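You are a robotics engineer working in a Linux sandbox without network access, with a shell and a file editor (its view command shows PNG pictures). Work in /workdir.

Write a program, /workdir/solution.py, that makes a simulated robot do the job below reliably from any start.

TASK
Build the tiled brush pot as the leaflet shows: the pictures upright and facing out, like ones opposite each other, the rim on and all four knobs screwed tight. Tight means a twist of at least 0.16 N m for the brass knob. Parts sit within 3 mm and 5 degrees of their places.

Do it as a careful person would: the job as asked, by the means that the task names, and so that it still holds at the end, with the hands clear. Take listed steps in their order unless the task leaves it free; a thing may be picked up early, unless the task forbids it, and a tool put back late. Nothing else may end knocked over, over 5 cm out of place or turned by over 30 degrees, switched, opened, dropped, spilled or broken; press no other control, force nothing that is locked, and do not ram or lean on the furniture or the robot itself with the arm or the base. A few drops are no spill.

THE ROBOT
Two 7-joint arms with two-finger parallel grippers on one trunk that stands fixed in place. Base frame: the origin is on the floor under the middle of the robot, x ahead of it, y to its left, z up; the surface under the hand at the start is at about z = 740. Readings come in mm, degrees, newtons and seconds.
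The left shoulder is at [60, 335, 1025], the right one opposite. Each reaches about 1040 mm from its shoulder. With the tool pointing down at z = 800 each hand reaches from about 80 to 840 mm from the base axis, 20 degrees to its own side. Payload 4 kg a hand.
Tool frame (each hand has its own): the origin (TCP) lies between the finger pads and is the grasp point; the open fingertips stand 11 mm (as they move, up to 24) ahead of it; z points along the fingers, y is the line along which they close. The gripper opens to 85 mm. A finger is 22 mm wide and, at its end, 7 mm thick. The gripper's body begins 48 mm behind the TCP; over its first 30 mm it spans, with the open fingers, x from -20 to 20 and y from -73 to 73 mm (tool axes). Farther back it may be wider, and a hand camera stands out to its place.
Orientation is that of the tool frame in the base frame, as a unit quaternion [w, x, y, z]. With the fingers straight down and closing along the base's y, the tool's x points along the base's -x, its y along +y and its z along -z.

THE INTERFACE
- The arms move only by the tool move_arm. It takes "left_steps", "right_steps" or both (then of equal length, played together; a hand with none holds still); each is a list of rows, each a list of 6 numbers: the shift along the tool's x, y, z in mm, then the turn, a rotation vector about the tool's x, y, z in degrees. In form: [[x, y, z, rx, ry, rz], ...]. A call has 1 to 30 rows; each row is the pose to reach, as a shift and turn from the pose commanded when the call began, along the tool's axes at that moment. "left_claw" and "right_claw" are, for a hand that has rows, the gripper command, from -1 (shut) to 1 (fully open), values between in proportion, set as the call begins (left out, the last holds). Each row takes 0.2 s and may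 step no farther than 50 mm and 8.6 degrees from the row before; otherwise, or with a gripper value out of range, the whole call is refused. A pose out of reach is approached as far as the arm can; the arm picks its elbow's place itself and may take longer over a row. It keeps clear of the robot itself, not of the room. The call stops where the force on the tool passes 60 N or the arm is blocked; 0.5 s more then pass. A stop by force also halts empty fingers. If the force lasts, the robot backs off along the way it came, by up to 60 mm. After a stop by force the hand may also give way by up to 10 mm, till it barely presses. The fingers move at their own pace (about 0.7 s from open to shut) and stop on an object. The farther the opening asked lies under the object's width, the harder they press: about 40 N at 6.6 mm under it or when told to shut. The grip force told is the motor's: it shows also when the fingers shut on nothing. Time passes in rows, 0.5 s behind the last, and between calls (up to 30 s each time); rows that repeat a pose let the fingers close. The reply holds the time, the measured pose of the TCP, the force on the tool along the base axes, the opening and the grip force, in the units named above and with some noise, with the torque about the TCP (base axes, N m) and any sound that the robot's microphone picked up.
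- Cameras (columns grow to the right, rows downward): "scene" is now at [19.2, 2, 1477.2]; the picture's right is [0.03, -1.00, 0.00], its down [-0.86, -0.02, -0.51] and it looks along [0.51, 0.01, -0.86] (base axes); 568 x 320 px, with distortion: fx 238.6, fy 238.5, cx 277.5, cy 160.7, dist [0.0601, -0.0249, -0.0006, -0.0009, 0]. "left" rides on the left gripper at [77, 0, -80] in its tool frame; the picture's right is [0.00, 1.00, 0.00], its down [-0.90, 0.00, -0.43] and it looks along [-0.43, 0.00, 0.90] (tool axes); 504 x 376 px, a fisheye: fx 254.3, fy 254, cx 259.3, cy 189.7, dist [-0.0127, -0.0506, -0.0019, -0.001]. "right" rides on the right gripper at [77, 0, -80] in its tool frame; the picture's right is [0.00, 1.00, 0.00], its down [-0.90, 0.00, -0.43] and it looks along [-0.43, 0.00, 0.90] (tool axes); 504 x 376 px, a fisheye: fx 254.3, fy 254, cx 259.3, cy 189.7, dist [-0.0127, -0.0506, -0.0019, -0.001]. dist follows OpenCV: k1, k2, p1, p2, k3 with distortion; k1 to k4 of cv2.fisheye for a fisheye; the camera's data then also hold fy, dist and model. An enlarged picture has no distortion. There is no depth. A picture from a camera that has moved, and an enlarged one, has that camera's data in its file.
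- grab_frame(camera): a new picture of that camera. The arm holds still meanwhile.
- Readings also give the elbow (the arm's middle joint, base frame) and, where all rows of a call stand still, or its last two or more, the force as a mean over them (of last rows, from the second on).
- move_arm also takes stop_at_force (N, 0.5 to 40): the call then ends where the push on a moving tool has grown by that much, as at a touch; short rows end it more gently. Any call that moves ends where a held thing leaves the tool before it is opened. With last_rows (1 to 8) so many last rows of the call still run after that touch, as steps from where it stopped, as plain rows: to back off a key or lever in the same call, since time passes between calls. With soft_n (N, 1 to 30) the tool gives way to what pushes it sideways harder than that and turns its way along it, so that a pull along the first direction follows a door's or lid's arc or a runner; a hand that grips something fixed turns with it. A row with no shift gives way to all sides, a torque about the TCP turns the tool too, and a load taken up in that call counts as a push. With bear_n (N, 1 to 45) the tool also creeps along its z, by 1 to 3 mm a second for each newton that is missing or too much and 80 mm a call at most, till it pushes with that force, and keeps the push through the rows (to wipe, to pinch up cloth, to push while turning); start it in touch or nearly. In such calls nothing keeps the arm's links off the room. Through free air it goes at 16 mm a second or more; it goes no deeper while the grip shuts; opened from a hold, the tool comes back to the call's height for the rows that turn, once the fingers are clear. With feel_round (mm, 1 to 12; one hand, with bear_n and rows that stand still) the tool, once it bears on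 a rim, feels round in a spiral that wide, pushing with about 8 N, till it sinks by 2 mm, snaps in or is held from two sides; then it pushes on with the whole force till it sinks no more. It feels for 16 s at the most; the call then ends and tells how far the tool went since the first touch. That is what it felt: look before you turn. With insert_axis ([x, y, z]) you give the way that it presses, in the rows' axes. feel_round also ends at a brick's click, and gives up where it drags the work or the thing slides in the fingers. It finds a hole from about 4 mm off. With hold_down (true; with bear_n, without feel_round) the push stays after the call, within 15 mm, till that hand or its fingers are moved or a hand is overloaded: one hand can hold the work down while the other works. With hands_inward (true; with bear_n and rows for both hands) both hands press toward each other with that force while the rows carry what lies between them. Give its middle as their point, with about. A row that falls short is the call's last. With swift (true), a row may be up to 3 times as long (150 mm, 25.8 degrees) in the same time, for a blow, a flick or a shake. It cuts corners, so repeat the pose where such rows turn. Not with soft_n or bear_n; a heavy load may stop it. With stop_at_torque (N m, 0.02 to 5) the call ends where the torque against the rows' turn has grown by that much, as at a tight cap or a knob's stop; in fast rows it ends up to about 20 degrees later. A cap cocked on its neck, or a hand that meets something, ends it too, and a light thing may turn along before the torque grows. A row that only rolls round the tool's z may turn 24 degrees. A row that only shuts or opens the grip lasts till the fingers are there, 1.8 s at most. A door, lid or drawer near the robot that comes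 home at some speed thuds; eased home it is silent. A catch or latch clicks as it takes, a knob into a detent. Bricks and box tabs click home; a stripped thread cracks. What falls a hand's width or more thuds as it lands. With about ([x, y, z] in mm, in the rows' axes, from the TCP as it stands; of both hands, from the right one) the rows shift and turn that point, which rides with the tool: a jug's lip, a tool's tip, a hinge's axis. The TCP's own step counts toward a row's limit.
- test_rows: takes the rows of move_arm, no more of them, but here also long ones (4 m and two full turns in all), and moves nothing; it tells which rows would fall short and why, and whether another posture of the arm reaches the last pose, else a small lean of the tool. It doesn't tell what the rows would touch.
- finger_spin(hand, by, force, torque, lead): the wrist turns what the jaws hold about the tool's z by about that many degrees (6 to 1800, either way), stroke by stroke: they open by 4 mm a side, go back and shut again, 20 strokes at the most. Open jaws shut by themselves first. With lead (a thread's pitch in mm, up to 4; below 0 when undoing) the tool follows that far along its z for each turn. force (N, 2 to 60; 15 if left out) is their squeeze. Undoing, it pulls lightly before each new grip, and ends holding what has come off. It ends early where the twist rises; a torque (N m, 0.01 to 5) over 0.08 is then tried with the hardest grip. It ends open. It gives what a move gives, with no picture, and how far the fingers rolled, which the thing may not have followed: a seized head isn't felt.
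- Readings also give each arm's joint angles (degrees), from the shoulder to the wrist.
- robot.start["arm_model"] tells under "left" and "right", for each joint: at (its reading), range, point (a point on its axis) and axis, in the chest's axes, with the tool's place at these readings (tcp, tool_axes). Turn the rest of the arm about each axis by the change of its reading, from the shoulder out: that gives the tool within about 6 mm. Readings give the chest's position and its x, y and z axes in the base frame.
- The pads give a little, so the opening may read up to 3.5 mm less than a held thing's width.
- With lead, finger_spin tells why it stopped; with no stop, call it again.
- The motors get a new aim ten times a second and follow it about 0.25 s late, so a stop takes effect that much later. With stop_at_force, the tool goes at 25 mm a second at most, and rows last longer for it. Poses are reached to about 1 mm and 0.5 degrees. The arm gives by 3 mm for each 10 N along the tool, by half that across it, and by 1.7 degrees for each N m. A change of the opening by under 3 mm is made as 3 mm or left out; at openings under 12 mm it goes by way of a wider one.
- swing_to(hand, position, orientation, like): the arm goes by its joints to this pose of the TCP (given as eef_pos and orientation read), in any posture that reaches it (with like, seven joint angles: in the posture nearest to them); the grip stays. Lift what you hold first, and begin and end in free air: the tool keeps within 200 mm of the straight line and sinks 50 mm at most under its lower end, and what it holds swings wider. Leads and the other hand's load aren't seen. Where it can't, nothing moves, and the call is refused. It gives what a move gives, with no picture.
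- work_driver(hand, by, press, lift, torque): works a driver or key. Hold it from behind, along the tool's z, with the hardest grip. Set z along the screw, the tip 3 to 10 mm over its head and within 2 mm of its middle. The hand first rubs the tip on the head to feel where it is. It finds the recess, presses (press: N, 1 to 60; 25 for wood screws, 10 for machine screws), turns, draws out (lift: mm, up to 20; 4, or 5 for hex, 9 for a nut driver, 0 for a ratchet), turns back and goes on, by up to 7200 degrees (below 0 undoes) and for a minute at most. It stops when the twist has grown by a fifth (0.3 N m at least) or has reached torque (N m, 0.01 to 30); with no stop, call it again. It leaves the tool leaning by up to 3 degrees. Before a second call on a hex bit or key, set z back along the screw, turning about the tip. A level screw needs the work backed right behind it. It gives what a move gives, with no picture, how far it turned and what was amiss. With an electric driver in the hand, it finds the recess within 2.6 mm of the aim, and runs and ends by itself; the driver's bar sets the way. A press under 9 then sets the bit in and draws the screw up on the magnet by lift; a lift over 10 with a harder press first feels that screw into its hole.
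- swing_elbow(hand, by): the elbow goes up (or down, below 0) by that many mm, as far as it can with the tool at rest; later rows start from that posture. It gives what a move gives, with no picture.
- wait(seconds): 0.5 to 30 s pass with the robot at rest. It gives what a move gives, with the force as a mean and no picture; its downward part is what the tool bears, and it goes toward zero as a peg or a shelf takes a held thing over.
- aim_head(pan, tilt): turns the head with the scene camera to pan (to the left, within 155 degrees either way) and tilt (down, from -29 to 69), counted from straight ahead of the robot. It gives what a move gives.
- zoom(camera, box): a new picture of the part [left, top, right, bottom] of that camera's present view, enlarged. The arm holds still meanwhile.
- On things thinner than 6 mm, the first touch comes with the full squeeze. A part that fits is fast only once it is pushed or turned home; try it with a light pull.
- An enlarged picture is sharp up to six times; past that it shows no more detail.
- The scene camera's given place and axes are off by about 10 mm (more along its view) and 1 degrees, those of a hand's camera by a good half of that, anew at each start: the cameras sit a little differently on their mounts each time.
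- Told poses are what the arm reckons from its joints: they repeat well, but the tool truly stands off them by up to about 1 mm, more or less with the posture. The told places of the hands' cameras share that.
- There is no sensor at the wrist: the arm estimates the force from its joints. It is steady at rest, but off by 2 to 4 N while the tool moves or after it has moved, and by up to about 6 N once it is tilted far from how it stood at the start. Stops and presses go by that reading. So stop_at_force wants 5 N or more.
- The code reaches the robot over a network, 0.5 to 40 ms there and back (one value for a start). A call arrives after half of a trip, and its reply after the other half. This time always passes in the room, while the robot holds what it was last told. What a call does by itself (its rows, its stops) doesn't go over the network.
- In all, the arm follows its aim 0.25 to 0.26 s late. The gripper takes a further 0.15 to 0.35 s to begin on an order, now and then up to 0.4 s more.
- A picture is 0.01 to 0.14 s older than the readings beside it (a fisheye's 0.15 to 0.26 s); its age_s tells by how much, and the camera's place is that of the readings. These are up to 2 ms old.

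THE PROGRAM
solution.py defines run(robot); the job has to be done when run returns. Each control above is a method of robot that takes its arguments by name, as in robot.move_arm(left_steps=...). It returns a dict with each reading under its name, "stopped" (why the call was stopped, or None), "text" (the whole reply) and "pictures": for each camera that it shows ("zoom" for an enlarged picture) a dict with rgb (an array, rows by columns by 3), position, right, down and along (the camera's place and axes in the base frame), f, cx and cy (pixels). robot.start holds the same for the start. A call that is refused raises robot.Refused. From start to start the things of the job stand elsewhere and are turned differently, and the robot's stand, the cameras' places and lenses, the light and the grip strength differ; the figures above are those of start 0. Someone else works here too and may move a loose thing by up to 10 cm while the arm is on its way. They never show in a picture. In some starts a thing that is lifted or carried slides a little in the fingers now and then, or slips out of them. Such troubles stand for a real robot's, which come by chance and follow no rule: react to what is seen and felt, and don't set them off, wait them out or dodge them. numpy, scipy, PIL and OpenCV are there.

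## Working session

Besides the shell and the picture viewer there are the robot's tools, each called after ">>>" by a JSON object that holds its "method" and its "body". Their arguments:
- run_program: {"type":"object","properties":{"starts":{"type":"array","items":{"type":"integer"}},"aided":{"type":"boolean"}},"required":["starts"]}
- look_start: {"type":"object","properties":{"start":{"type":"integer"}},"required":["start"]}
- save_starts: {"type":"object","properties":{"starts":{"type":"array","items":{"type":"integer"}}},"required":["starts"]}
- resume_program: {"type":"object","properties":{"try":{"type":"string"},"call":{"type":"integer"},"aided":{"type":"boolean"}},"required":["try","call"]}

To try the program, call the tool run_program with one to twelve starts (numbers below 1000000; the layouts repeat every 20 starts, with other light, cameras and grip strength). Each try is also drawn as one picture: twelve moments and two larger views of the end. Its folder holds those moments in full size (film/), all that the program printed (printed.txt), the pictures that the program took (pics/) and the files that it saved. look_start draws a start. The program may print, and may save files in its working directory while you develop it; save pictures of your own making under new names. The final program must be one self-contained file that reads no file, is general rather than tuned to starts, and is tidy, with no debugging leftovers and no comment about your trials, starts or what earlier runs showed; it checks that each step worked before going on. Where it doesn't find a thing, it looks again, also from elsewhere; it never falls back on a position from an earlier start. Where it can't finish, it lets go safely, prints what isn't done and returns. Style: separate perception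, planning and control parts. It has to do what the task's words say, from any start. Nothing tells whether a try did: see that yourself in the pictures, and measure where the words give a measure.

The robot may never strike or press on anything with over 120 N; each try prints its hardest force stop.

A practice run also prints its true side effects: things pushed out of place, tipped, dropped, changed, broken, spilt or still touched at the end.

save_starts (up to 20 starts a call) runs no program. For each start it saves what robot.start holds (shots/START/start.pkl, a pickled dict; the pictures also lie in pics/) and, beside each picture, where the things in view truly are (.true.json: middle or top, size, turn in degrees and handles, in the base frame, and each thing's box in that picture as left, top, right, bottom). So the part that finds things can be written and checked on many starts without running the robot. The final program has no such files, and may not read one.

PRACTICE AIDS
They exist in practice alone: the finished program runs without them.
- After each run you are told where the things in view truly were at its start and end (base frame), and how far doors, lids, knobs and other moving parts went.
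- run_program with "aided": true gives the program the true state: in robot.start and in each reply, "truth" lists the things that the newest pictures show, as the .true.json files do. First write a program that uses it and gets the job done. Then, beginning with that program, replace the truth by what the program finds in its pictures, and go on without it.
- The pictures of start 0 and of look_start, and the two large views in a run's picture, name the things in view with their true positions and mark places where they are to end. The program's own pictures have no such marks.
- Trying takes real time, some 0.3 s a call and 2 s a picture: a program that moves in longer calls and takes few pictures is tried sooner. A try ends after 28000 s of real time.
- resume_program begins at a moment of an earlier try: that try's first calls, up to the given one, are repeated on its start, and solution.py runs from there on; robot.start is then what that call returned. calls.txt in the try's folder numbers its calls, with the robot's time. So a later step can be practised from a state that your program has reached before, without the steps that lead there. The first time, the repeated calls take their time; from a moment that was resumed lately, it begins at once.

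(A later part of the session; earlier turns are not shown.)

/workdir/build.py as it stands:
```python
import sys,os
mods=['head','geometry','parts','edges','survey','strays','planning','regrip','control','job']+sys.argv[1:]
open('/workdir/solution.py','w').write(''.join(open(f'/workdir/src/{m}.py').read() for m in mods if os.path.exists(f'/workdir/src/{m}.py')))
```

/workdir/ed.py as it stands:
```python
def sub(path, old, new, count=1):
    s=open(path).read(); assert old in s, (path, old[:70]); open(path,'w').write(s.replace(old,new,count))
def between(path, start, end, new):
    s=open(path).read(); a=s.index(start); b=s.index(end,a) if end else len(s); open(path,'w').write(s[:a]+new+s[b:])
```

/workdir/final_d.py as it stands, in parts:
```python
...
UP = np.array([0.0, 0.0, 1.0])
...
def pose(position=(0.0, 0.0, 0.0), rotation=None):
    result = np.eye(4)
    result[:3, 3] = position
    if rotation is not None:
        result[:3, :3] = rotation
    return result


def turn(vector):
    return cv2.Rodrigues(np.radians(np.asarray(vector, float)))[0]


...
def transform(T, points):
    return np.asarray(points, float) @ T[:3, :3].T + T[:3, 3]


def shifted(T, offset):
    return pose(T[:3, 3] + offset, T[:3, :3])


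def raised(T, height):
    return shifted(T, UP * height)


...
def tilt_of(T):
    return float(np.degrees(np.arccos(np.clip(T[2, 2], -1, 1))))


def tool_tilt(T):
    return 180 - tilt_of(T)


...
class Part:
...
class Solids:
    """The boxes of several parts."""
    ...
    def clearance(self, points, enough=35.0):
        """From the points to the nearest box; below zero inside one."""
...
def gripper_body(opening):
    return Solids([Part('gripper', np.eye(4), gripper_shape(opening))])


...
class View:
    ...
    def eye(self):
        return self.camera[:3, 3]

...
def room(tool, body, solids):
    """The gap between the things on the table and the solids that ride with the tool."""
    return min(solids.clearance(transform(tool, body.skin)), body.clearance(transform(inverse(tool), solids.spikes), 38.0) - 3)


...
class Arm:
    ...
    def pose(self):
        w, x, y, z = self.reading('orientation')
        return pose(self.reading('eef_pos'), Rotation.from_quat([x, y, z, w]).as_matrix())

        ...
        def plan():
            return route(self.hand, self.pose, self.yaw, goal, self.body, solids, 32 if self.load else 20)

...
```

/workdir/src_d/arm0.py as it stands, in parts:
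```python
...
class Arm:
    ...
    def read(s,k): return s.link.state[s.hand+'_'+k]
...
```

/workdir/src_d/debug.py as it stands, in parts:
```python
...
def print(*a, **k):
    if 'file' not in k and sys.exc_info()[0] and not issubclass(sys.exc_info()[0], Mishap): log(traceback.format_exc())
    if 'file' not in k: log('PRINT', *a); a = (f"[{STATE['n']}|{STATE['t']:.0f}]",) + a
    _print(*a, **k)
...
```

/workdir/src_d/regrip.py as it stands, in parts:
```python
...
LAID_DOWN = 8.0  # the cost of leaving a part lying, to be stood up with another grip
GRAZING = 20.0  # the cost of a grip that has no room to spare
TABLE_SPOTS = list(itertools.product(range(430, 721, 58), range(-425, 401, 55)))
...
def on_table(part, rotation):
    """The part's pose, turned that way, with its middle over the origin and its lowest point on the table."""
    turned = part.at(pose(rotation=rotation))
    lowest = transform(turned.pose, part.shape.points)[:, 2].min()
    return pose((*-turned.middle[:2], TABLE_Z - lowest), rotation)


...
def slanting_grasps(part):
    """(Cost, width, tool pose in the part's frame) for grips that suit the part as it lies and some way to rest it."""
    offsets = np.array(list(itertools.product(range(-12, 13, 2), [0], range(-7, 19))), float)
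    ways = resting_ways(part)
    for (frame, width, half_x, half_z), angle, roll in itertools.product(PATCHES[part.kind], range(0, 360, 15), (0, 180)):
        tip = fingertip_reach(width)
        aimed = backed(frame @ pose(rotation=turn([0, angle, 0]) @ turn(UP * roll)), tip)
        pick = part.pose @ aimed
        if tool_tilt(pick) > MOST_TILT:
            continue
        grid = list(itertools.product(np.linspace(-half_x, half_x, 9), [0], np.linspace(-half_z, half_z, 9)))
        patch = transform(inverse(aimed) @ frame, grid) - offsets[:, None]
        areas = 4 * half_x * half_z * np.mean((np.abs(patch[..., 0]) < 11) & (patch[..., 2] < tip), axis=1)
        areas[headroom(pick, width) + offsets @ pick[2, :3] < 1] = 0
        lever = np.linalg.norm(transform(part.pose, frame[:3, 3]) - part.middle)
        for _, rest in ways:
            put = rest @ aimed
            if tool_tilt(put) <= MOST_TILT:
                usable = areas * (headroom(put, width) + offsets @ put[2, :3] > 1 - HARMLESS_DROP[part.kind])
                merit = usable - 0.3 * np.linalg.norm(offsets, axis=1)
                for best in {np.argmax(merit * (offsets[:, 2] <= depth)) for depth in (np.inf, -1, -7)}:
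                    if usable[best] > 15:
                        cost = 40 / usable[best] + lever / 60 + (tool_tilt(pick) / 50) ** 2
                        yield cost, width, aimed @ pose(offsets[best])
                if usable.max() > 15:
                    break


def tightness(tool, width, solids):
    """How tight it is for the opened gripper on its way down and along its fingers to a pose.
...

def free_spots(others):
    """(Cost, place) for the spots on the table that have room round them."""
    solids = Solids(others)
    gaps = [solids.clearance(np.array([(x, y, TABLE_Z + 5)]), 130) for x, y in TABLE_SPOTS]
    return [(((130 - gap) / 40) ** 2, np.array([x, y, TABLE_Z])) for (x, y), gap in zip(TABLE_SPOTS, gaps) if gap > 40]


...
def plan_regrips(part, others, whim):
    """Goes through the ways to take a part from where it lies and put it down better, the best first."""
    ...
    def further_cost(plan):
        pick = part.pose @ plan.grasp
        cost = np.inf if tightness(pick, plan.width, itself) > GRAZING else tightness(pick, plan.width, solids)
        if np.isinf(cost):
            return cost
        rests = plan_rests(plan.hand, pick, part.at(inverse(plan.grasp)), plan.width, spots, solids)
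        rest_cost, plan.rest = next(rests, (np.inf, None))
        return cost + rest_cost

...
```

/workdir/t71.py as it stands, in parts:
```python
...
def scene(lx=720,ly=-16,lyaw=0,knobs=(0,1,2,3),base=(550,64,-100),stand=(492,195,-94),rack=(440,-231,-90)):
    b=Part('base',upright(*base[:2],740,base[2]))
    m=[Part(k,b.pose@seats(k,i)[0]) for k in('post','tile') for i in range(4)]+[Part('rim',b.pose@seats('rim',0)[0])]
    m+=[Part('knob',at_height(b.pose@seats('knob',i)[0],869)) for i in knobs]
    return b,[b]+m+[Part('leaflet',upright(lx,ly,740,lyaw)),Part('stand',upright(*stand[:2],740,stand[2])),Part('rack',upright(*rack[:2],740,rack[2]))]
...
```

View /workdir/m.png

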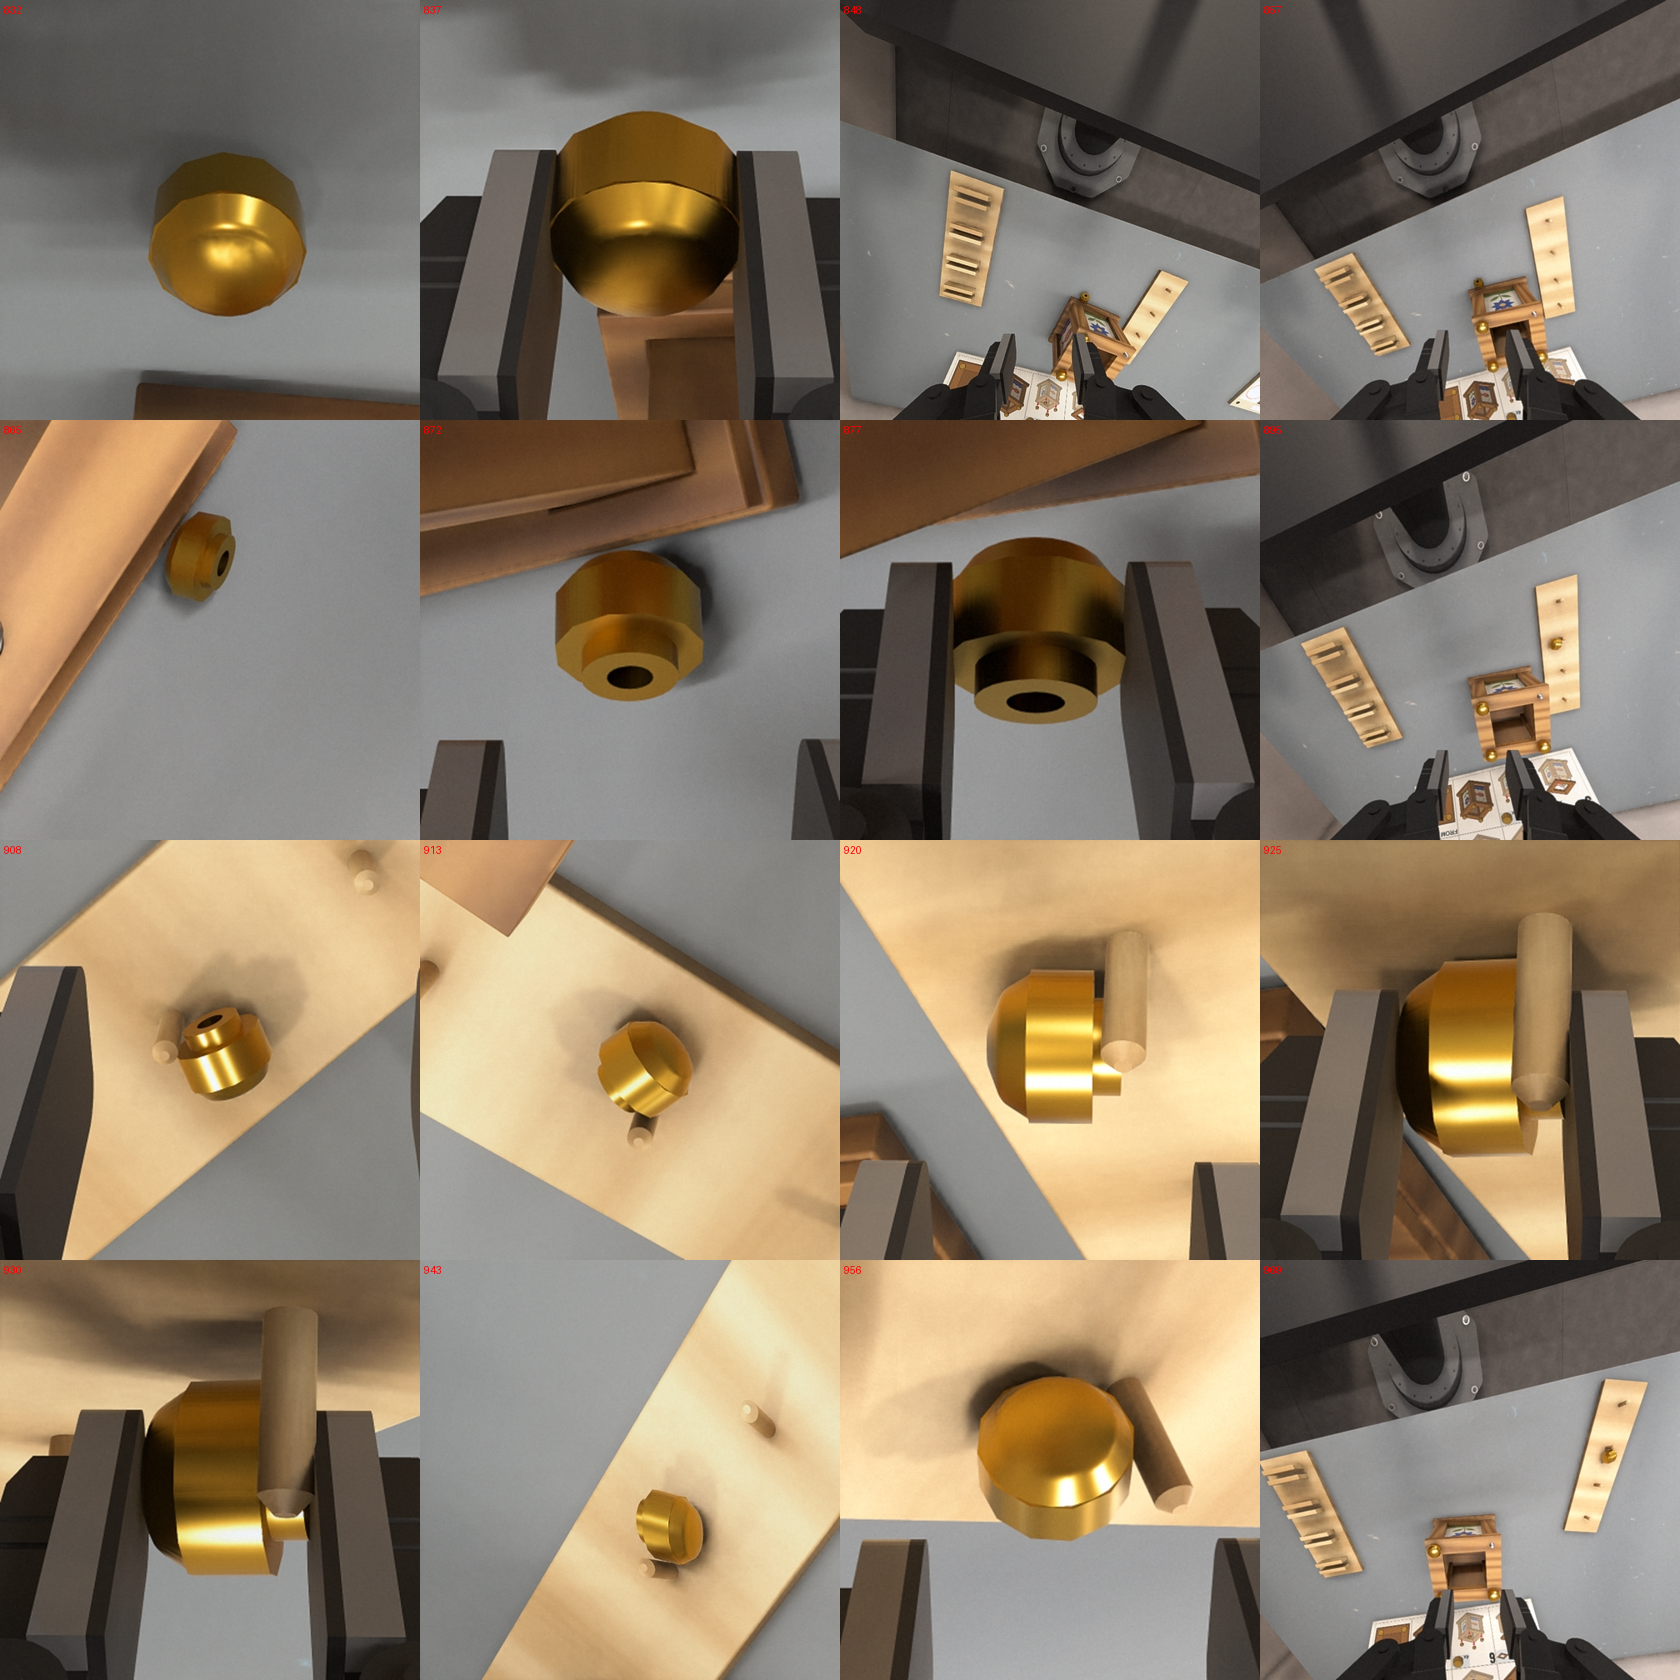

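```bash
cd /workdir && python - <<'EOF'
from ed import sub
sub('src/regrip.py','''def free_spots(others):''','''def pinching(tool, width, solids):
    """The cost of a grip whose fingers may shut on something else along with the part, such as a peg beside it."""
    gap = room(tool, gripper_body(round(width) - 6), solids)
    return np.inf if gap < -2 else GRAZING * (gap < 1)


def free_spots(others):''')
sub('src/regrip.py','''        cost = np.inf if tightness(pick, plan.width, itself) > GRAZING else tightness(pick, plan.width, solids)
        if np.isinf(cost):
            return cost
''','''        cost = pinching(pick, plan.width, solids)
        if np.isfinite(cost):
            cost += np.inf if tightness(pick, plan.width, itself) > GRAZING else tightness(pick, plan.width, solids)
        if np.isinf(cost):
            return cost
''')
EOF
cat > t76.py <<'EOF'
exec(open('t71.py').read().split("if __name__")[0])
from multiprocessing import Pool
b,others=scene(knobs=(1,2,3),base=(551,67,-97))
stand=others[-2]
def one(i):
    rng=np.random.default_rng(i)
    peg=transform(stand.pose,(0,rng.choice([-93,-31,31]),12))
    while 1:
        k=Part('knob',np.eye(4)); way=rng.choice([0,1,1,1,2])
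        R=turn(UP*rng.uniform(0,360))@[np.eye(3),turn([90,0,0]),turn([180,0,0])][way]
        P=raised(on_table(k,R),12); d=turn(UP*rng.uniform(0,360))@(1,0,0)
        pegpts=peg+np.outer(np.arange(1,22,2),UP)
        for r in np.arange(25,0,-.5):
            k.pose=shifted(P,np.r_[peg[:2]+r*d[:2],0])
            if Solids([k]).clearance(pegpts)<3.3: break
        break
    global pinching
    keep=pinching; res=[]
    for f in (lambda *a:0,keep):
        pinching=f; t=time.time()
        p=next(plan_regrips(k,others,lambda:0),None)
        res.append(None if p is None else (p.hand[0],p.width,round(tool_tilt(k.pose@p.grasp)),round(room(k.pose@p.grasp,gripper_body(round(p.width)-6),Solids(others)),1),round(tilt_of(p.rest)),round(time.time()-t)))
    print(i,way,res,flush=True)
with Pool(2) as p: p.map(one,range(30),1)
EOF
time timeout 560 python t76.py
```

```text
0 1 [('l', 21.2, 30, 2.3, 0, 8), ('l', 21.2, 30, 2.3, 0, 3)]
1 1 [('l', 21.2, 0, -0.4, 90, 9), ('l', 21.2, 45, 2.8, 90, 6)]
2 1 [('l', 19.0, 15, 0.8, 90, 6), ('l', 19.0, 15, 0.8, 90, 4)]
3 0 [('l', 21.2, 15, 1.8, 0, 10), ('l', 21.2, 15, 1.8, 0, 4)]
4 2 [('r', 21.2, 45, 0.5, 90, 10), ('r', 21.2, 45, 0.5, 90, 3)]
5 2 [('l', 21.2, 45, -5.1, 90, 9), ('r', 21.2, 30, 1.5, 90, 3)]
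7 1 [('l', 21.2, 15, -3.5, 90, 6), None]
6 1 [('r', 19.0, 0, 1.9, 90, 18), ('r', 19.0, 0, 1.9, 90, 6)]
8 1 [('l', 21.2, 0, -1.7, 90, 10), ('l', 21.2, 45, 1.2, 90, 4)]
10 2 [('l', 21.2, 45, 0.8, 90, 7), ('l', 21.2, 45, 0.8, 90, 3)]
9 2 [('l', 21.2, 45, 3.5, 90, 11), ('l', 21.2, 45, 3.5, 90, 6)]
11 0 [('l', 21.2, 0, 2.1, 0, 9), ('l', 21.2, 0, 2.1, 0, 4)]
12 1 [('l', 21.2, 0, 3.3, 90, 8), ('l', 21.2, 0, 3.3, 90, 6)]
13 2 [('l', 21.2, 45, 0.3, 90, 7), ('l', 21.2, 45, 0.3, 90, 3)]
15 1 [('l', 19.0, 0, 0.6, 90, 5), ('l', 19.0, 0, 0.6, 90, 1)]
14 2 [('l', 21.2, 45, -1.6, 90, 15), ('l', 21.2, 45, 3.2, 90, 8)]
16 1 [('l', 21.2, 45, 0.9, 0, 10), ('l', 21.2, 60, 1.5, 0, 2)]
18 1 [('l', 19.0, 0, -1.1, 90, 6), ('l', 19.0, 0, -1.1, 90, 1)]
17 2 [('l', 21.2, 45, -3.4, 90, 9), ('r', 21.2, 45, 1.9, 90, 4)]
19 1 [('l', 21.2, 60, -2.7, 0, 8), ('l', 21.2, 60, 1.5, 90, 1)]
20 1 [('l', 21.2, 30, -1.3, 0, 10), ('l', 21.2, 60, 1.5, 0, 2)]
21 1 [('l', 21.2, 0, -5.8, 90, 14), None]
22 1 [('l', 19.0, 0, -4.8, 90, 9), None]
23 1 [('l', 19.0, 0, 2.4, 90, 8), ('l', 19.0, 0, 2.4, 90, 4)]
24 1 [('l', 21.2, 30, -2.0, 0, 15), ('l', 21.2, 60, 1.5, 90, 10)]
26 1 [('r', 21.2, 45, -2.2, 90, 8), None]
25 0 [('l', 21.2, 0, 1.8, 0, 18), ('l', 21.2, 0, 1.8, 0, 8)]
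28 2 [('l', 21.2, 45, 1.3, 90, 10), ('l', 21.2, 45, 1.3, 90, 4)]
27 1 [('l', 21.2, 30, 0.6, 0, 20), ('l', 21.2, 30, 0.6, 0, 14)]
29 0 [('l', 21.2, 15, -1.5, 0, 15), ('r', 21.2, 30, 3.4, 0, 7)]
real	3m36.846s
user	6m38.278s
sys	0m13.586s
```

```bash
cd /workdir && python - <<'EOF'
from ed import sub
sub('src/regrip.py','''    """(Cost, width, tool pose in the part's frame) for grips that suit the part as it lies and some way to rest it."""
    offsets = np.array(list(itertools.product(range(-12, 13, 2), [0], range(-7, 19))), float)
''','''    """(Cost, width, tool pose in the part's frame) for grips that suit the part as it lies and some way to rest it.

    Each comes with the pads well on the part, and also shallower or off to a side, for tight places.
    """
    offsets = np.array(list(itertools.product(range(-12, 13, 2), [0], range(-7, 19))), float)
    choices = [(side * offsets[:, 0] >= 8, OFF_CENTRE) for side in (-1, 1)]
    choices += [(offsets[:, 2] <= depth, 0.0) for depth in (np.inf, -1, -7)]
''')
sub('src/regrip.py','''                for best in {np.argmax(merit * (offsets[:, 2] <= depth)) for depth in (np.inf, -1, -7)}:
                    if usable[best] > 15:
                        cost = 40 / usable[best] + lever / 60 + (tool_tilt(pick) / 50) ** 2
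''','''                for best, extra in {np.argmax(merit * allowed): extra for allowed, extra in choices}.items():
                    if usable[best] > 15:
                        cost = extra + 40 / usable[best] + lever / 60 + (tool_tilt(pick) / 50) ** 2
''')
sub('src/regrip.py','''GRAZING = 20.0''','''OFF_CENTRE = 5.0  # the cost of a grip with the side of the pads
GRAZING = 20.0''')
EOF
sed -i 's/for f in (lambda \*a:0,keep):/for f in (keep,):/; s/range(30)/range(50)/' t76.py; sed -i 's/round(tilt_of(p.rest)),round(time.time()-t))/round(tilt_of(p.rest)),round(time.time()-t),inverse(p.grasp)[:3,3].round())/' t76.py; time timeout 570 python t76.py
```

```text
0 1 [('l', 21.2, 30, 2.3, 0, 3, array([-8.,  0., 29.]))]
1 1 [('l', 21.2, 45, 2.8, 90, 10, array([ 6.,  0., 19.]))]
2 1 [('l', 19.0, 15, 5.1, 90, 11, array([-8., 10., 20.]))]
3 0 [('l', 21.2, 15, 1.8, 0, 4, array([-2., -0., 33.]))]
4 2 [('l', 21.2, 30, 1.3, 180, 5, array([-4.,  0., 11.]))]
5 2 [('r', 21.2, 30, 1.5, 90, 5, array([-4.,  0., 18.]))]
7 1 [('l', 21.2, 15, -1.4, 90, 1, array([16.,  0., 18.]))]
8 1 [('l', 21.2, 45, 1.2, 90, 10, array([ 6.,  0., 19.]))]
6 1 [('r', 19.0, 0, 1.9, 90, 15, array([  0., -10.,  21.]))]
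10 2 [('l', 21.2, 15, 4.0, 180, 5, array([-6.,  0., 10.]))]
9 2 [('l', 21.2, 45, 3.5, 90, 9, array([ 6.,  0., 19.]))]
11 0 [('l', 21.2, 0, 2.1, 0, 4, array([ 0.,  0., 34.]))]
13 2 [('l', 21.2, 15, 4.0, 180, 4, array([ 6., -0., 10.]))]
12 1 [('l', 21.2, 0, 3.3, 90, 10, array([ 9.,  0., 21.]))]
15 1 [('l', 19.0, 0, 7.5, 90, 3, array([-8., 10., 21.]))]
16 1 [('l', 21.2, 60, 1.5, 0, 6, array([ 4.,  0., 33.]))]
14 2 [('l', 21.2, 45, 3.2, 90, 14, array([ 6.,  0., 19.]))]
18 1 [('l', 19.0, 0, 6.8, 90, 2, array([-8., 10., 21.]))]
17 2 [('r', 21.2, 45, 1.9, 90, 5, array([ 6.,  0., 19.]))]
20 1 [('l', 21.2, 60, 1.5, 0, 3, array([ 4.,  0., 33.]))]
19 1 [('l', 21.2, 0, 3.6, 90, 4, array([ 1.,  0., 21.]))]
22 1 [('l', 19.0, 0, 2.5, 90, 4, array([ -8., -10.,  21.]))]
21 1 [('l', 19.0, 0, 3.0, 90, 6, array([ 8., 10., 21.]))]
23 1 [('l', 19.0, 0, 2.4, 90, 9, array([-0., 10., 21.]))]
25 0 [('l', 21.2, 0, 1.8, 0, 7, array([ 0., -0., 34.]))]
26 1 [('l', 19.0, 0, -1.3, 90, 3, array([ -8., -10.,  21.]))]
24 1 [('l', 21.2, 15, 1.9, 90, 20, array([ 0.,  0., 22.]))]
28 2 [('l', 21.2, 45, 1.3, 90, 6, array([ 6.,  0., 19.]))]
29 0 [('r', 21.2, 30, 3.4, 0, 7, array([-4.,  0., 33.]))]
27 1 [('l', 21.2, 0, 6.0, 90, 23, array([-17.,  -0.,  21.]))]
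30 1 [('l', 21.2, 60, 1.5, 0, 8, array([ 4.,  0., 33.]))]
32 0 [('l', 21.2, 0, 1.9, 0, 4, array([-0., -0., 34.]))]
31 2 [('l', 21.2, 45, 3.5, 90, 6, array([ 6.,  0., 19.]))]
33 1 [('l', 21.2, 15, 1.5, 90, 3, array([ 0.,  0., 22.]))]
34 0 [('l', 21.2, 0, 1.7, 0, 4, array([-0., -0., 34.]))]
36 0 [('r', 21.2, 0, 3.2, 0, 4, array([-0., -0., 34.]))]
35 1 [('l', 19.0, 0, 1.7, 90, 10, array([-0., 10., 21.]))]
37 1 [('l', 19.0, 0, 4.3, 90, 4, array([-8., 10., 21.]))]
39 1 [('l', 21.2, 0, 1.0, 90, 2, array([-17.,  -0.,  21.]))]
40 1 [('r', 21.2, 30, 3.7, 0, 7, array([-8.,  0., 29.]))]
41 2 [('l', 21.2, 45, 1.4, 90, 11, array([ 6.,  0., 19.]))]
38 1 [('l', 19.0, 0, 1.4, 90, 27, array([-0., 10., 21.]))]
42 1 [('r', 19.0, 0, 6.0, 90, 6, array([  8., -10.,  21.]))]
44 0 [('l', 21.2, 0, 1.7, 0, 7, array([ 0., -0., 28.]))]
45 1 [('l', 21.2, 30, 2.7, 0, 8, array([-8.,  0., 29.]))]
43 1 [('l', 19.0, 0, 1.4, 90, 17, array([  0., -10.,  21.]))]
46 2 [('l', 21.2, 45, 2.6, 90, 6, array([ 6., -0., 19.]))]
47 1 [('l', 21.2, 0, 1.6, 90, 10, array([ 9.,  0., 21.]))]
48 1 [('l', 19.0, 0, 5.2, 90, 6, array([ 8., 10., 21.]))]
49 1 [('l', 21.2, 30, 1.6, 0, 12, array([-8.,  0., 29.]))]
real	3m16.957s
user	6m5.832s
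sys	0m9.223s
```

```bash
cd /workdir && python build.py && python -c "import ast;ast.parse(open('solution.py').read())" && awk 'length>130' solution.py | wc -l; cp solution.py final_e.py; rm -rf src_e; cp -r src src_e
```

```text
0
```

>>> {"method": "run_program", "body": {"starts": [114,134,100,101]}}

```text
start 114: the program ran to its end; ended at 2116 s after 896 calls; force stops 0; side effects: none; picture: runs/057_start114/film.png
truly, at the start (base frame, mm): pot base middle [551.0, 63.0, 809.0], turned -99.0 degrees; grooved post middle [399.0, 201.0, 804.0], turned -94.0 degrees; tall fish tile middle [347.0, -231.0, 802.0], turned -90.0 degrees; grooved post middle [460.0, 197.0, 804.0], turned -4.0 degrees; tall flower tile middle [409.0, -231.0, 802.0], turned -90.0 degrees; grooved post middle [522.0, 193.0, 804.0], turned -94.0 degrees; tall fish tile middle [471.0, -231.0, 802.0], turned -90.0 degrees; grooved post middle [584.0, 189.0, 804.0], turned 176.0 degrees; tall flower tile middle [533.0, -231.0, 802.0], turned -90.0 degrees; square rim middle [569.0, 370.0, 746.0], turned -68.0 degrees; brass knob middle [681.0, 77.0, 749.0], turned 159.0 degrees; brass knob middle [558.0, -373.0, 749.0], turned -168.0 degrees; brass knob middle [446.0, 22.0, 749.0], turned 93.0 degrees; brass knob middle [658.0, -139.0, 749.0], turned -175.0 degrees; peg stand middle [491.0, 195.0, 757.0], turned -94.0 degrees; tile rack middle [440.0, -231.0, 759.0], turned -90.0 degrees
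truly, at the end (base frame, mm): pot base middle [550.0, 67.0, 809.0], turned -100.0 degrees; grooved post middle [603.0, 103.0, 804.0], turned 170.0 degrees; tall fish tile middle [559.0, 111.0, 807.0], turned 169.0 degrees; grooved post middle [515.0, 120.0, 804.0], turned -100.0 degrees; tall flower tile middle [595.0, 58.0, 807.0], turned 79.0 degrees; grooved post middle [498.0, 30.0, 804.0], turned -11.0 degrees; tall fish tile middle [543.0, 23.0, 807.0], turned -10.0 degrees; grooved post middle [586.0, 14.0, 804.0], turned 80.0 degrees; tall flower tile middle [506.0, 75.0, 807.0], turned -101.0 degrees; square rim middle [550.0, 66.0, 863.0], turned -101.0 degrees; brass knob middle [603.0, 103.0, 878.0], turned 137.0 degrees; brass knob middle [587.0, 14.0, 878.0], turned -132.0 degrees; brass knob middle [514.0, 119.0, 878.0], turned 76.0 degrees; brass knob middle [498.0, 31.0, 878.0], turned 160.0 degrees; unfired yellow dish middle [384.0, 590.0, 750.0], turned -83.0 degrees; unfired yellow dish middle [471.0, 590.0, 750.0], turned -95.0 degrees
Looking again: the tile slipped out of the fingers.
The pot is built; its knobs bore twists of [0.3, 0.3, 0.3, 0.3] N m.

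start 134: the program ran to its end; ended at 2540 s after 1134 calls; force stops 0; side effects: none; picture: runs/057_start134/film.png
truly, at the start (base frame, mm): pot base middle [551.0, 63.0, 809.0], turned -99.0 degrees; grooved post middle [399.0, 201.0, 804.0], turned -94.0 degrees; tall fish tile middle [347.0, -231.0, 802.0], turned -90.0 degrees; grooved post middle [460.0, 197.0, 804.0], turned -4.0 degrees; tall flower tile middle [409.0, -231.0, 802.0], turned -90.0 degrees; grooved post middle [522.0, 193.0, 804.0], turned -94.0 degrees; tall fish tile middle [471.0, -231.0, 802.0], turned -90.0 degrees; grooved post middle [584.0, 190.0, 804.0], turned 176.0 degrees; tall flower tile middle [533.0, -231.0, 802.0], turned -90.0 degrees; square rim middle [569.0, 370.0, 746.0], turned -68.0 degrees; brass knob middle [681.0, 77.0, 749.0], turned 159.0 degrees; brass knob middle [558.0, -373.0, 749.0], turned -168.0 degrees; brass knob middle [446.0, 22.0, 749.0], turned 93.0 degrees; brass knob middle [659.0, -139.0, 749.0], turned -175.0 degrees; tile rack middle [440.0, -231.0, 759.0], turned -90.0 degrees; leaflet middle [817.0, -15.0, 873.0], turned -91.0 degrees
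truly, at the end (base frame, mm): pot base middle [550.0, 64.0, 809.0], turned -96.0 degrees; grooved post middle [600.0, 104.0, 804.0], turned 174.0 degrees; tall fish tile middle [555.0, 109.0, 807.0], turned 172.0 degrees; grooved post middle [590.0, 14.0, 804.0], turned 83.0 degrees; tall flower tile middle [595.0, 58.0, 807.0], turned 83.0 degrees; grooved post middle [500.0, 24.0, 804.0], turned -6.0 degrees; tall fish tile middle [546.0, 20.0, 807.0], turned -7.0 degrees; grooved post middle [510.0, 114.0, 804.0], turned -97.0 degrees; tall flower tile middle [504.0, 69.0, 807.0], turned -96.0 degrees; square rim middle [551.0, 64.0, 863.0], turned -97.0 degrees; brass knob middle [600.0, 104.0, 878.0], turned 137.0 degrees; brass knob middle [590.0, 14.0, 878.0], turned -125.0 degrees; brass knob middle [510.0, 114.0, 878.0], turned 88.0 degrees; brass knob middle [500.0, 25.0, 878.0], turned 173.0 degrees; unfired yellow dish middle [384.0, 590.0, 750.0], turned -83.0 degrees; unfired yellow dish middle [471.0, 590.0, 750.0], turned -95.0 degrees
Looking again: the post slipped out of the fingers.
Looking again: the post slipped out of the fingers.
Looking again: no post part is to be seen.
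Looking again: the tile slipped out of the fingers.
The pot is built; its knobs bore twists of [0.26, 0.3, 0.26, 0.26] N m.

start 100: the program ran to its end; ended at 2206 s after 931 calls; force stops 0; side effects: none; picture: runs/057_start100/film.png
truly, at the start (base frame, mm): pot base middle [454.0, 30.0, 809.0], turned 167.0 degrees; grooved post middle [389.0, 162.0, 804.0], turned -84.0 degrees; tall fish tile middle [431.0, -215.0, 802.0], turned -90.0 degrees; grooved post middle [451.0, 168.0, 804.0], turned 6.0 degrees; tall flower tile middle [493.0, -215.0, 802.0], turned -90.0 degrees; grooved post middle [512.0, 175.0, 804.0], turned -84.0 degrees; tall fish tile middle [555.0, -215.0, 802.0], turned -90.0 degrees; grooved post middle [574.0, 181.0, 804.0], turned -174.0 degrees; tall flower tile middle [617.0, -215.0, 802.0], turned -90.0 degrees; square rim middle [511.0, 336.0, 746.0], turned -172.0 degrees; brass knob middle [580.0, 49.0, 749.0], turned -54.0 degrees; brass knob middle [334.0, -307.0, 749.0], turned -30.0 degrees; brass knob middle [493.0, -431.0, 749.0], turned -72.0 degrees; brass knob middle [482.0, -301.0, 749.0], turned 106.0 degrees; peg stand middle [482.0, 172.0, 757.0], turned -84.0 degrees; tile rack middle [524.0, -215.0, 759.0], turned -90.0 degrees
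truly, at the end (base frame, mm): pot base middle [455.0, 29.0, 809.0], turned 168.0 degrees; grooved post middle [420.0, 82.0, 804.0], turned -100.0 degrees; tall fish tile middle [446.0, -15.0, 807.0], turned -11.0 degrees; grooved post middle [401.0, -6.0, 804.0], turned -12.0 degrees; tall flower tile middle [411.0, 38.0, 807.0], turned -102.0 degrees; grooved post middle [509.0, 65.0, 804.0], turned 168.0 degrees; tall fish tile middle [465.0, 74.0, 807.0], turned 169.0 degrees; grooved post middle [490.0, -24.0, 804.0], turned 77.0 degrees; tall flower tile middle [500.0, 20.0, 807.0], turned 78.0 degrees; square rim middle [455.0, 29.0, 863.0], turned 168.0 degrees; brass knob middle [420.0, 82.0, 878.0], turned -47.0 degrees; brass knob middle [490.0, -24.0, 878.0], turned -42.0 degrees; brass knob middle [402.0, -6.0, 878.0], turned -45.0 degrees; brass knob middle [508.0, 65.0, 878.0], turned 140.0 degrees; unfired yellow dish middle [384.0, 590.0, 750.0], turned -83.0 degrees; unfired yellow dish middle [471.0, 590.0, 750.0], turned -95.0 degrees
Looking again: the tile slipped out of the fingers.
Looking again: the rim slipped out of the fingers.
Looking again: the fingers did not shut on the rim.
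The pot is built; its knobs bore twists of [0.3, 0.3, 0.3, 0.3] N m.

start 101: the program ran to its end; ended at 2036 s after 860 calls; force stops 0; side effects: none; picture: runs/057_start101/film.png
truly, at the start (base frame, mm): pot base middle [530.0, -121.0, 809.0], turned 20.0 degrees; grooved post middle [329.0, 22.0, 804.0], turned -75.0 degrees; tall fish tile middle [377.0, -300.0, 802.0], turned -102.0 degrees; grooved post middle [389.0, 37.0, 804.0], turned 15.0 degrees; tall flower tile middle [438.0, -313.0, 802.0], turned -102.0 degrees; grooved post middle [449.0, 53.0, 804.0], turned -75.0 degrees; tall fish tile middle [499.0, -326.0, 802.0], turned -102.0 degrees; grooved post middle [509.0, 68.0, 804.0], turned -165.0 degrees; tall flower tile middle [559.0, -339.0, 802.0], turned -102.0 degrees; square rim middle [535.0, 301.0, 746.0], turned -101.0 degrees; brass knob middle [425.0, -436.0, 749.0], turned 41.0 degrees; brass knob middle [530.0, -540.0, 749.0], turned -64.0 degrees; brass knob middle [341.0, -166.0, 749.0], turned -36.0 degrees; brass knob middle [698.0, -419.0, 749.0], turned 7.0 degrees; peg stand middle [419.0, 45.0, 757.0], turned -75.0 degrees; tile rack middle [468.0, -319.0, 759.0], turned -102.0 degrees
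truly, at the end (base frame, mm): pot base middle [528.0, -118.0, 809.0], turned 22.0 degrees; grooved post middle [553.0, -60.0, 804.0], turned -158.0 degrees; tall fish tile middle [570.0, -102.0, 807.0], turned 112.0 degrees; grooved post middle [503.0, -177.0, 804.0], turned 22.0 degrees; tall flower tile middle [512.0, -77.0, 807.0], turned -158.0 degrees; grooved post middle [470.0, -93.0, 804.0], turned -69.0 degrees; tall fish tile middle [487.0, -135.0, 807.0], turned -68.0 degrees; grooved post middle [587.0, -143.0, 804.0], turned 111.0 degrees; tall flower tile middle [545.0, -160.0, 807.0], turned 22.0 degrees; square rim middle [528.0, -119.0, 863.0], turned -158.0 degrees; brass knob middle [587.0, -143.0, 878.0], turned 50.0 degrees; brass knob middle [503.0, -177.0, 878.0], turned -39.0 degrees; brass knob middle [470.0, -94.0, 878.0], turned -65.0 degrees; brass knob middle [553.0, -60.0, 878.0], turned 27.0 degrees; unfired teal cup middle [419.0, 580.0, 762.0], turned -95.0 degrees; unfired yellow dish middle [421.0, 490.0, 750.0], turned -95.0 degrees
Looking again: the fingers did not shut on the knob.
The pot is built; its knobs bore twists of [0.26, 0.3, 0.3, 0.26] N m.
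```

```bash
cd /workdir && cat > fl.py <<'EOF'
import sys,glob
from PIL import Image, ImageDraw
out,runs=sys.argv[1],sys.argv[2:]
W=480; tiles=[]
for r in runs:
    fs=sorted(glob.glob(f'runs/{r}/film/*.png'))
    for f in (fs[1],fs[-1]):
        im=Image.open(f).convert('RGB'); im=im.resize((W,int(im.height*W/im.width)))
        ImageDraw.Draw(im).text((4,4),r+' '+f.split('_')[-1],fill=(255,255,0)); tiles.append(im)
H=tiles[0].height; cols=4; M=Image.new('RGB',(W*cols,H*((len(tiles)+cols-1)//cols)))
for k,im in enumerate(tiles): M.paste(im,((k%cols)*W,(k//cols)*H))
M.save(out)
EOF
python fl.py m.png 057_start114 057_start134 057_start100 057_start101 054_start93 054_start98 054_start99 054_start136 054_start156 056_start114
python fl.py m2.png 044_start80 044_start81 044_start91 044_start95 044_start96 044_start97 046_start116 046_start83 046_start85 046_start86 046_start87 046_start89 047_start102 047_start104 047_start108 047_start90 047_start92
```

```text
(no output)
```

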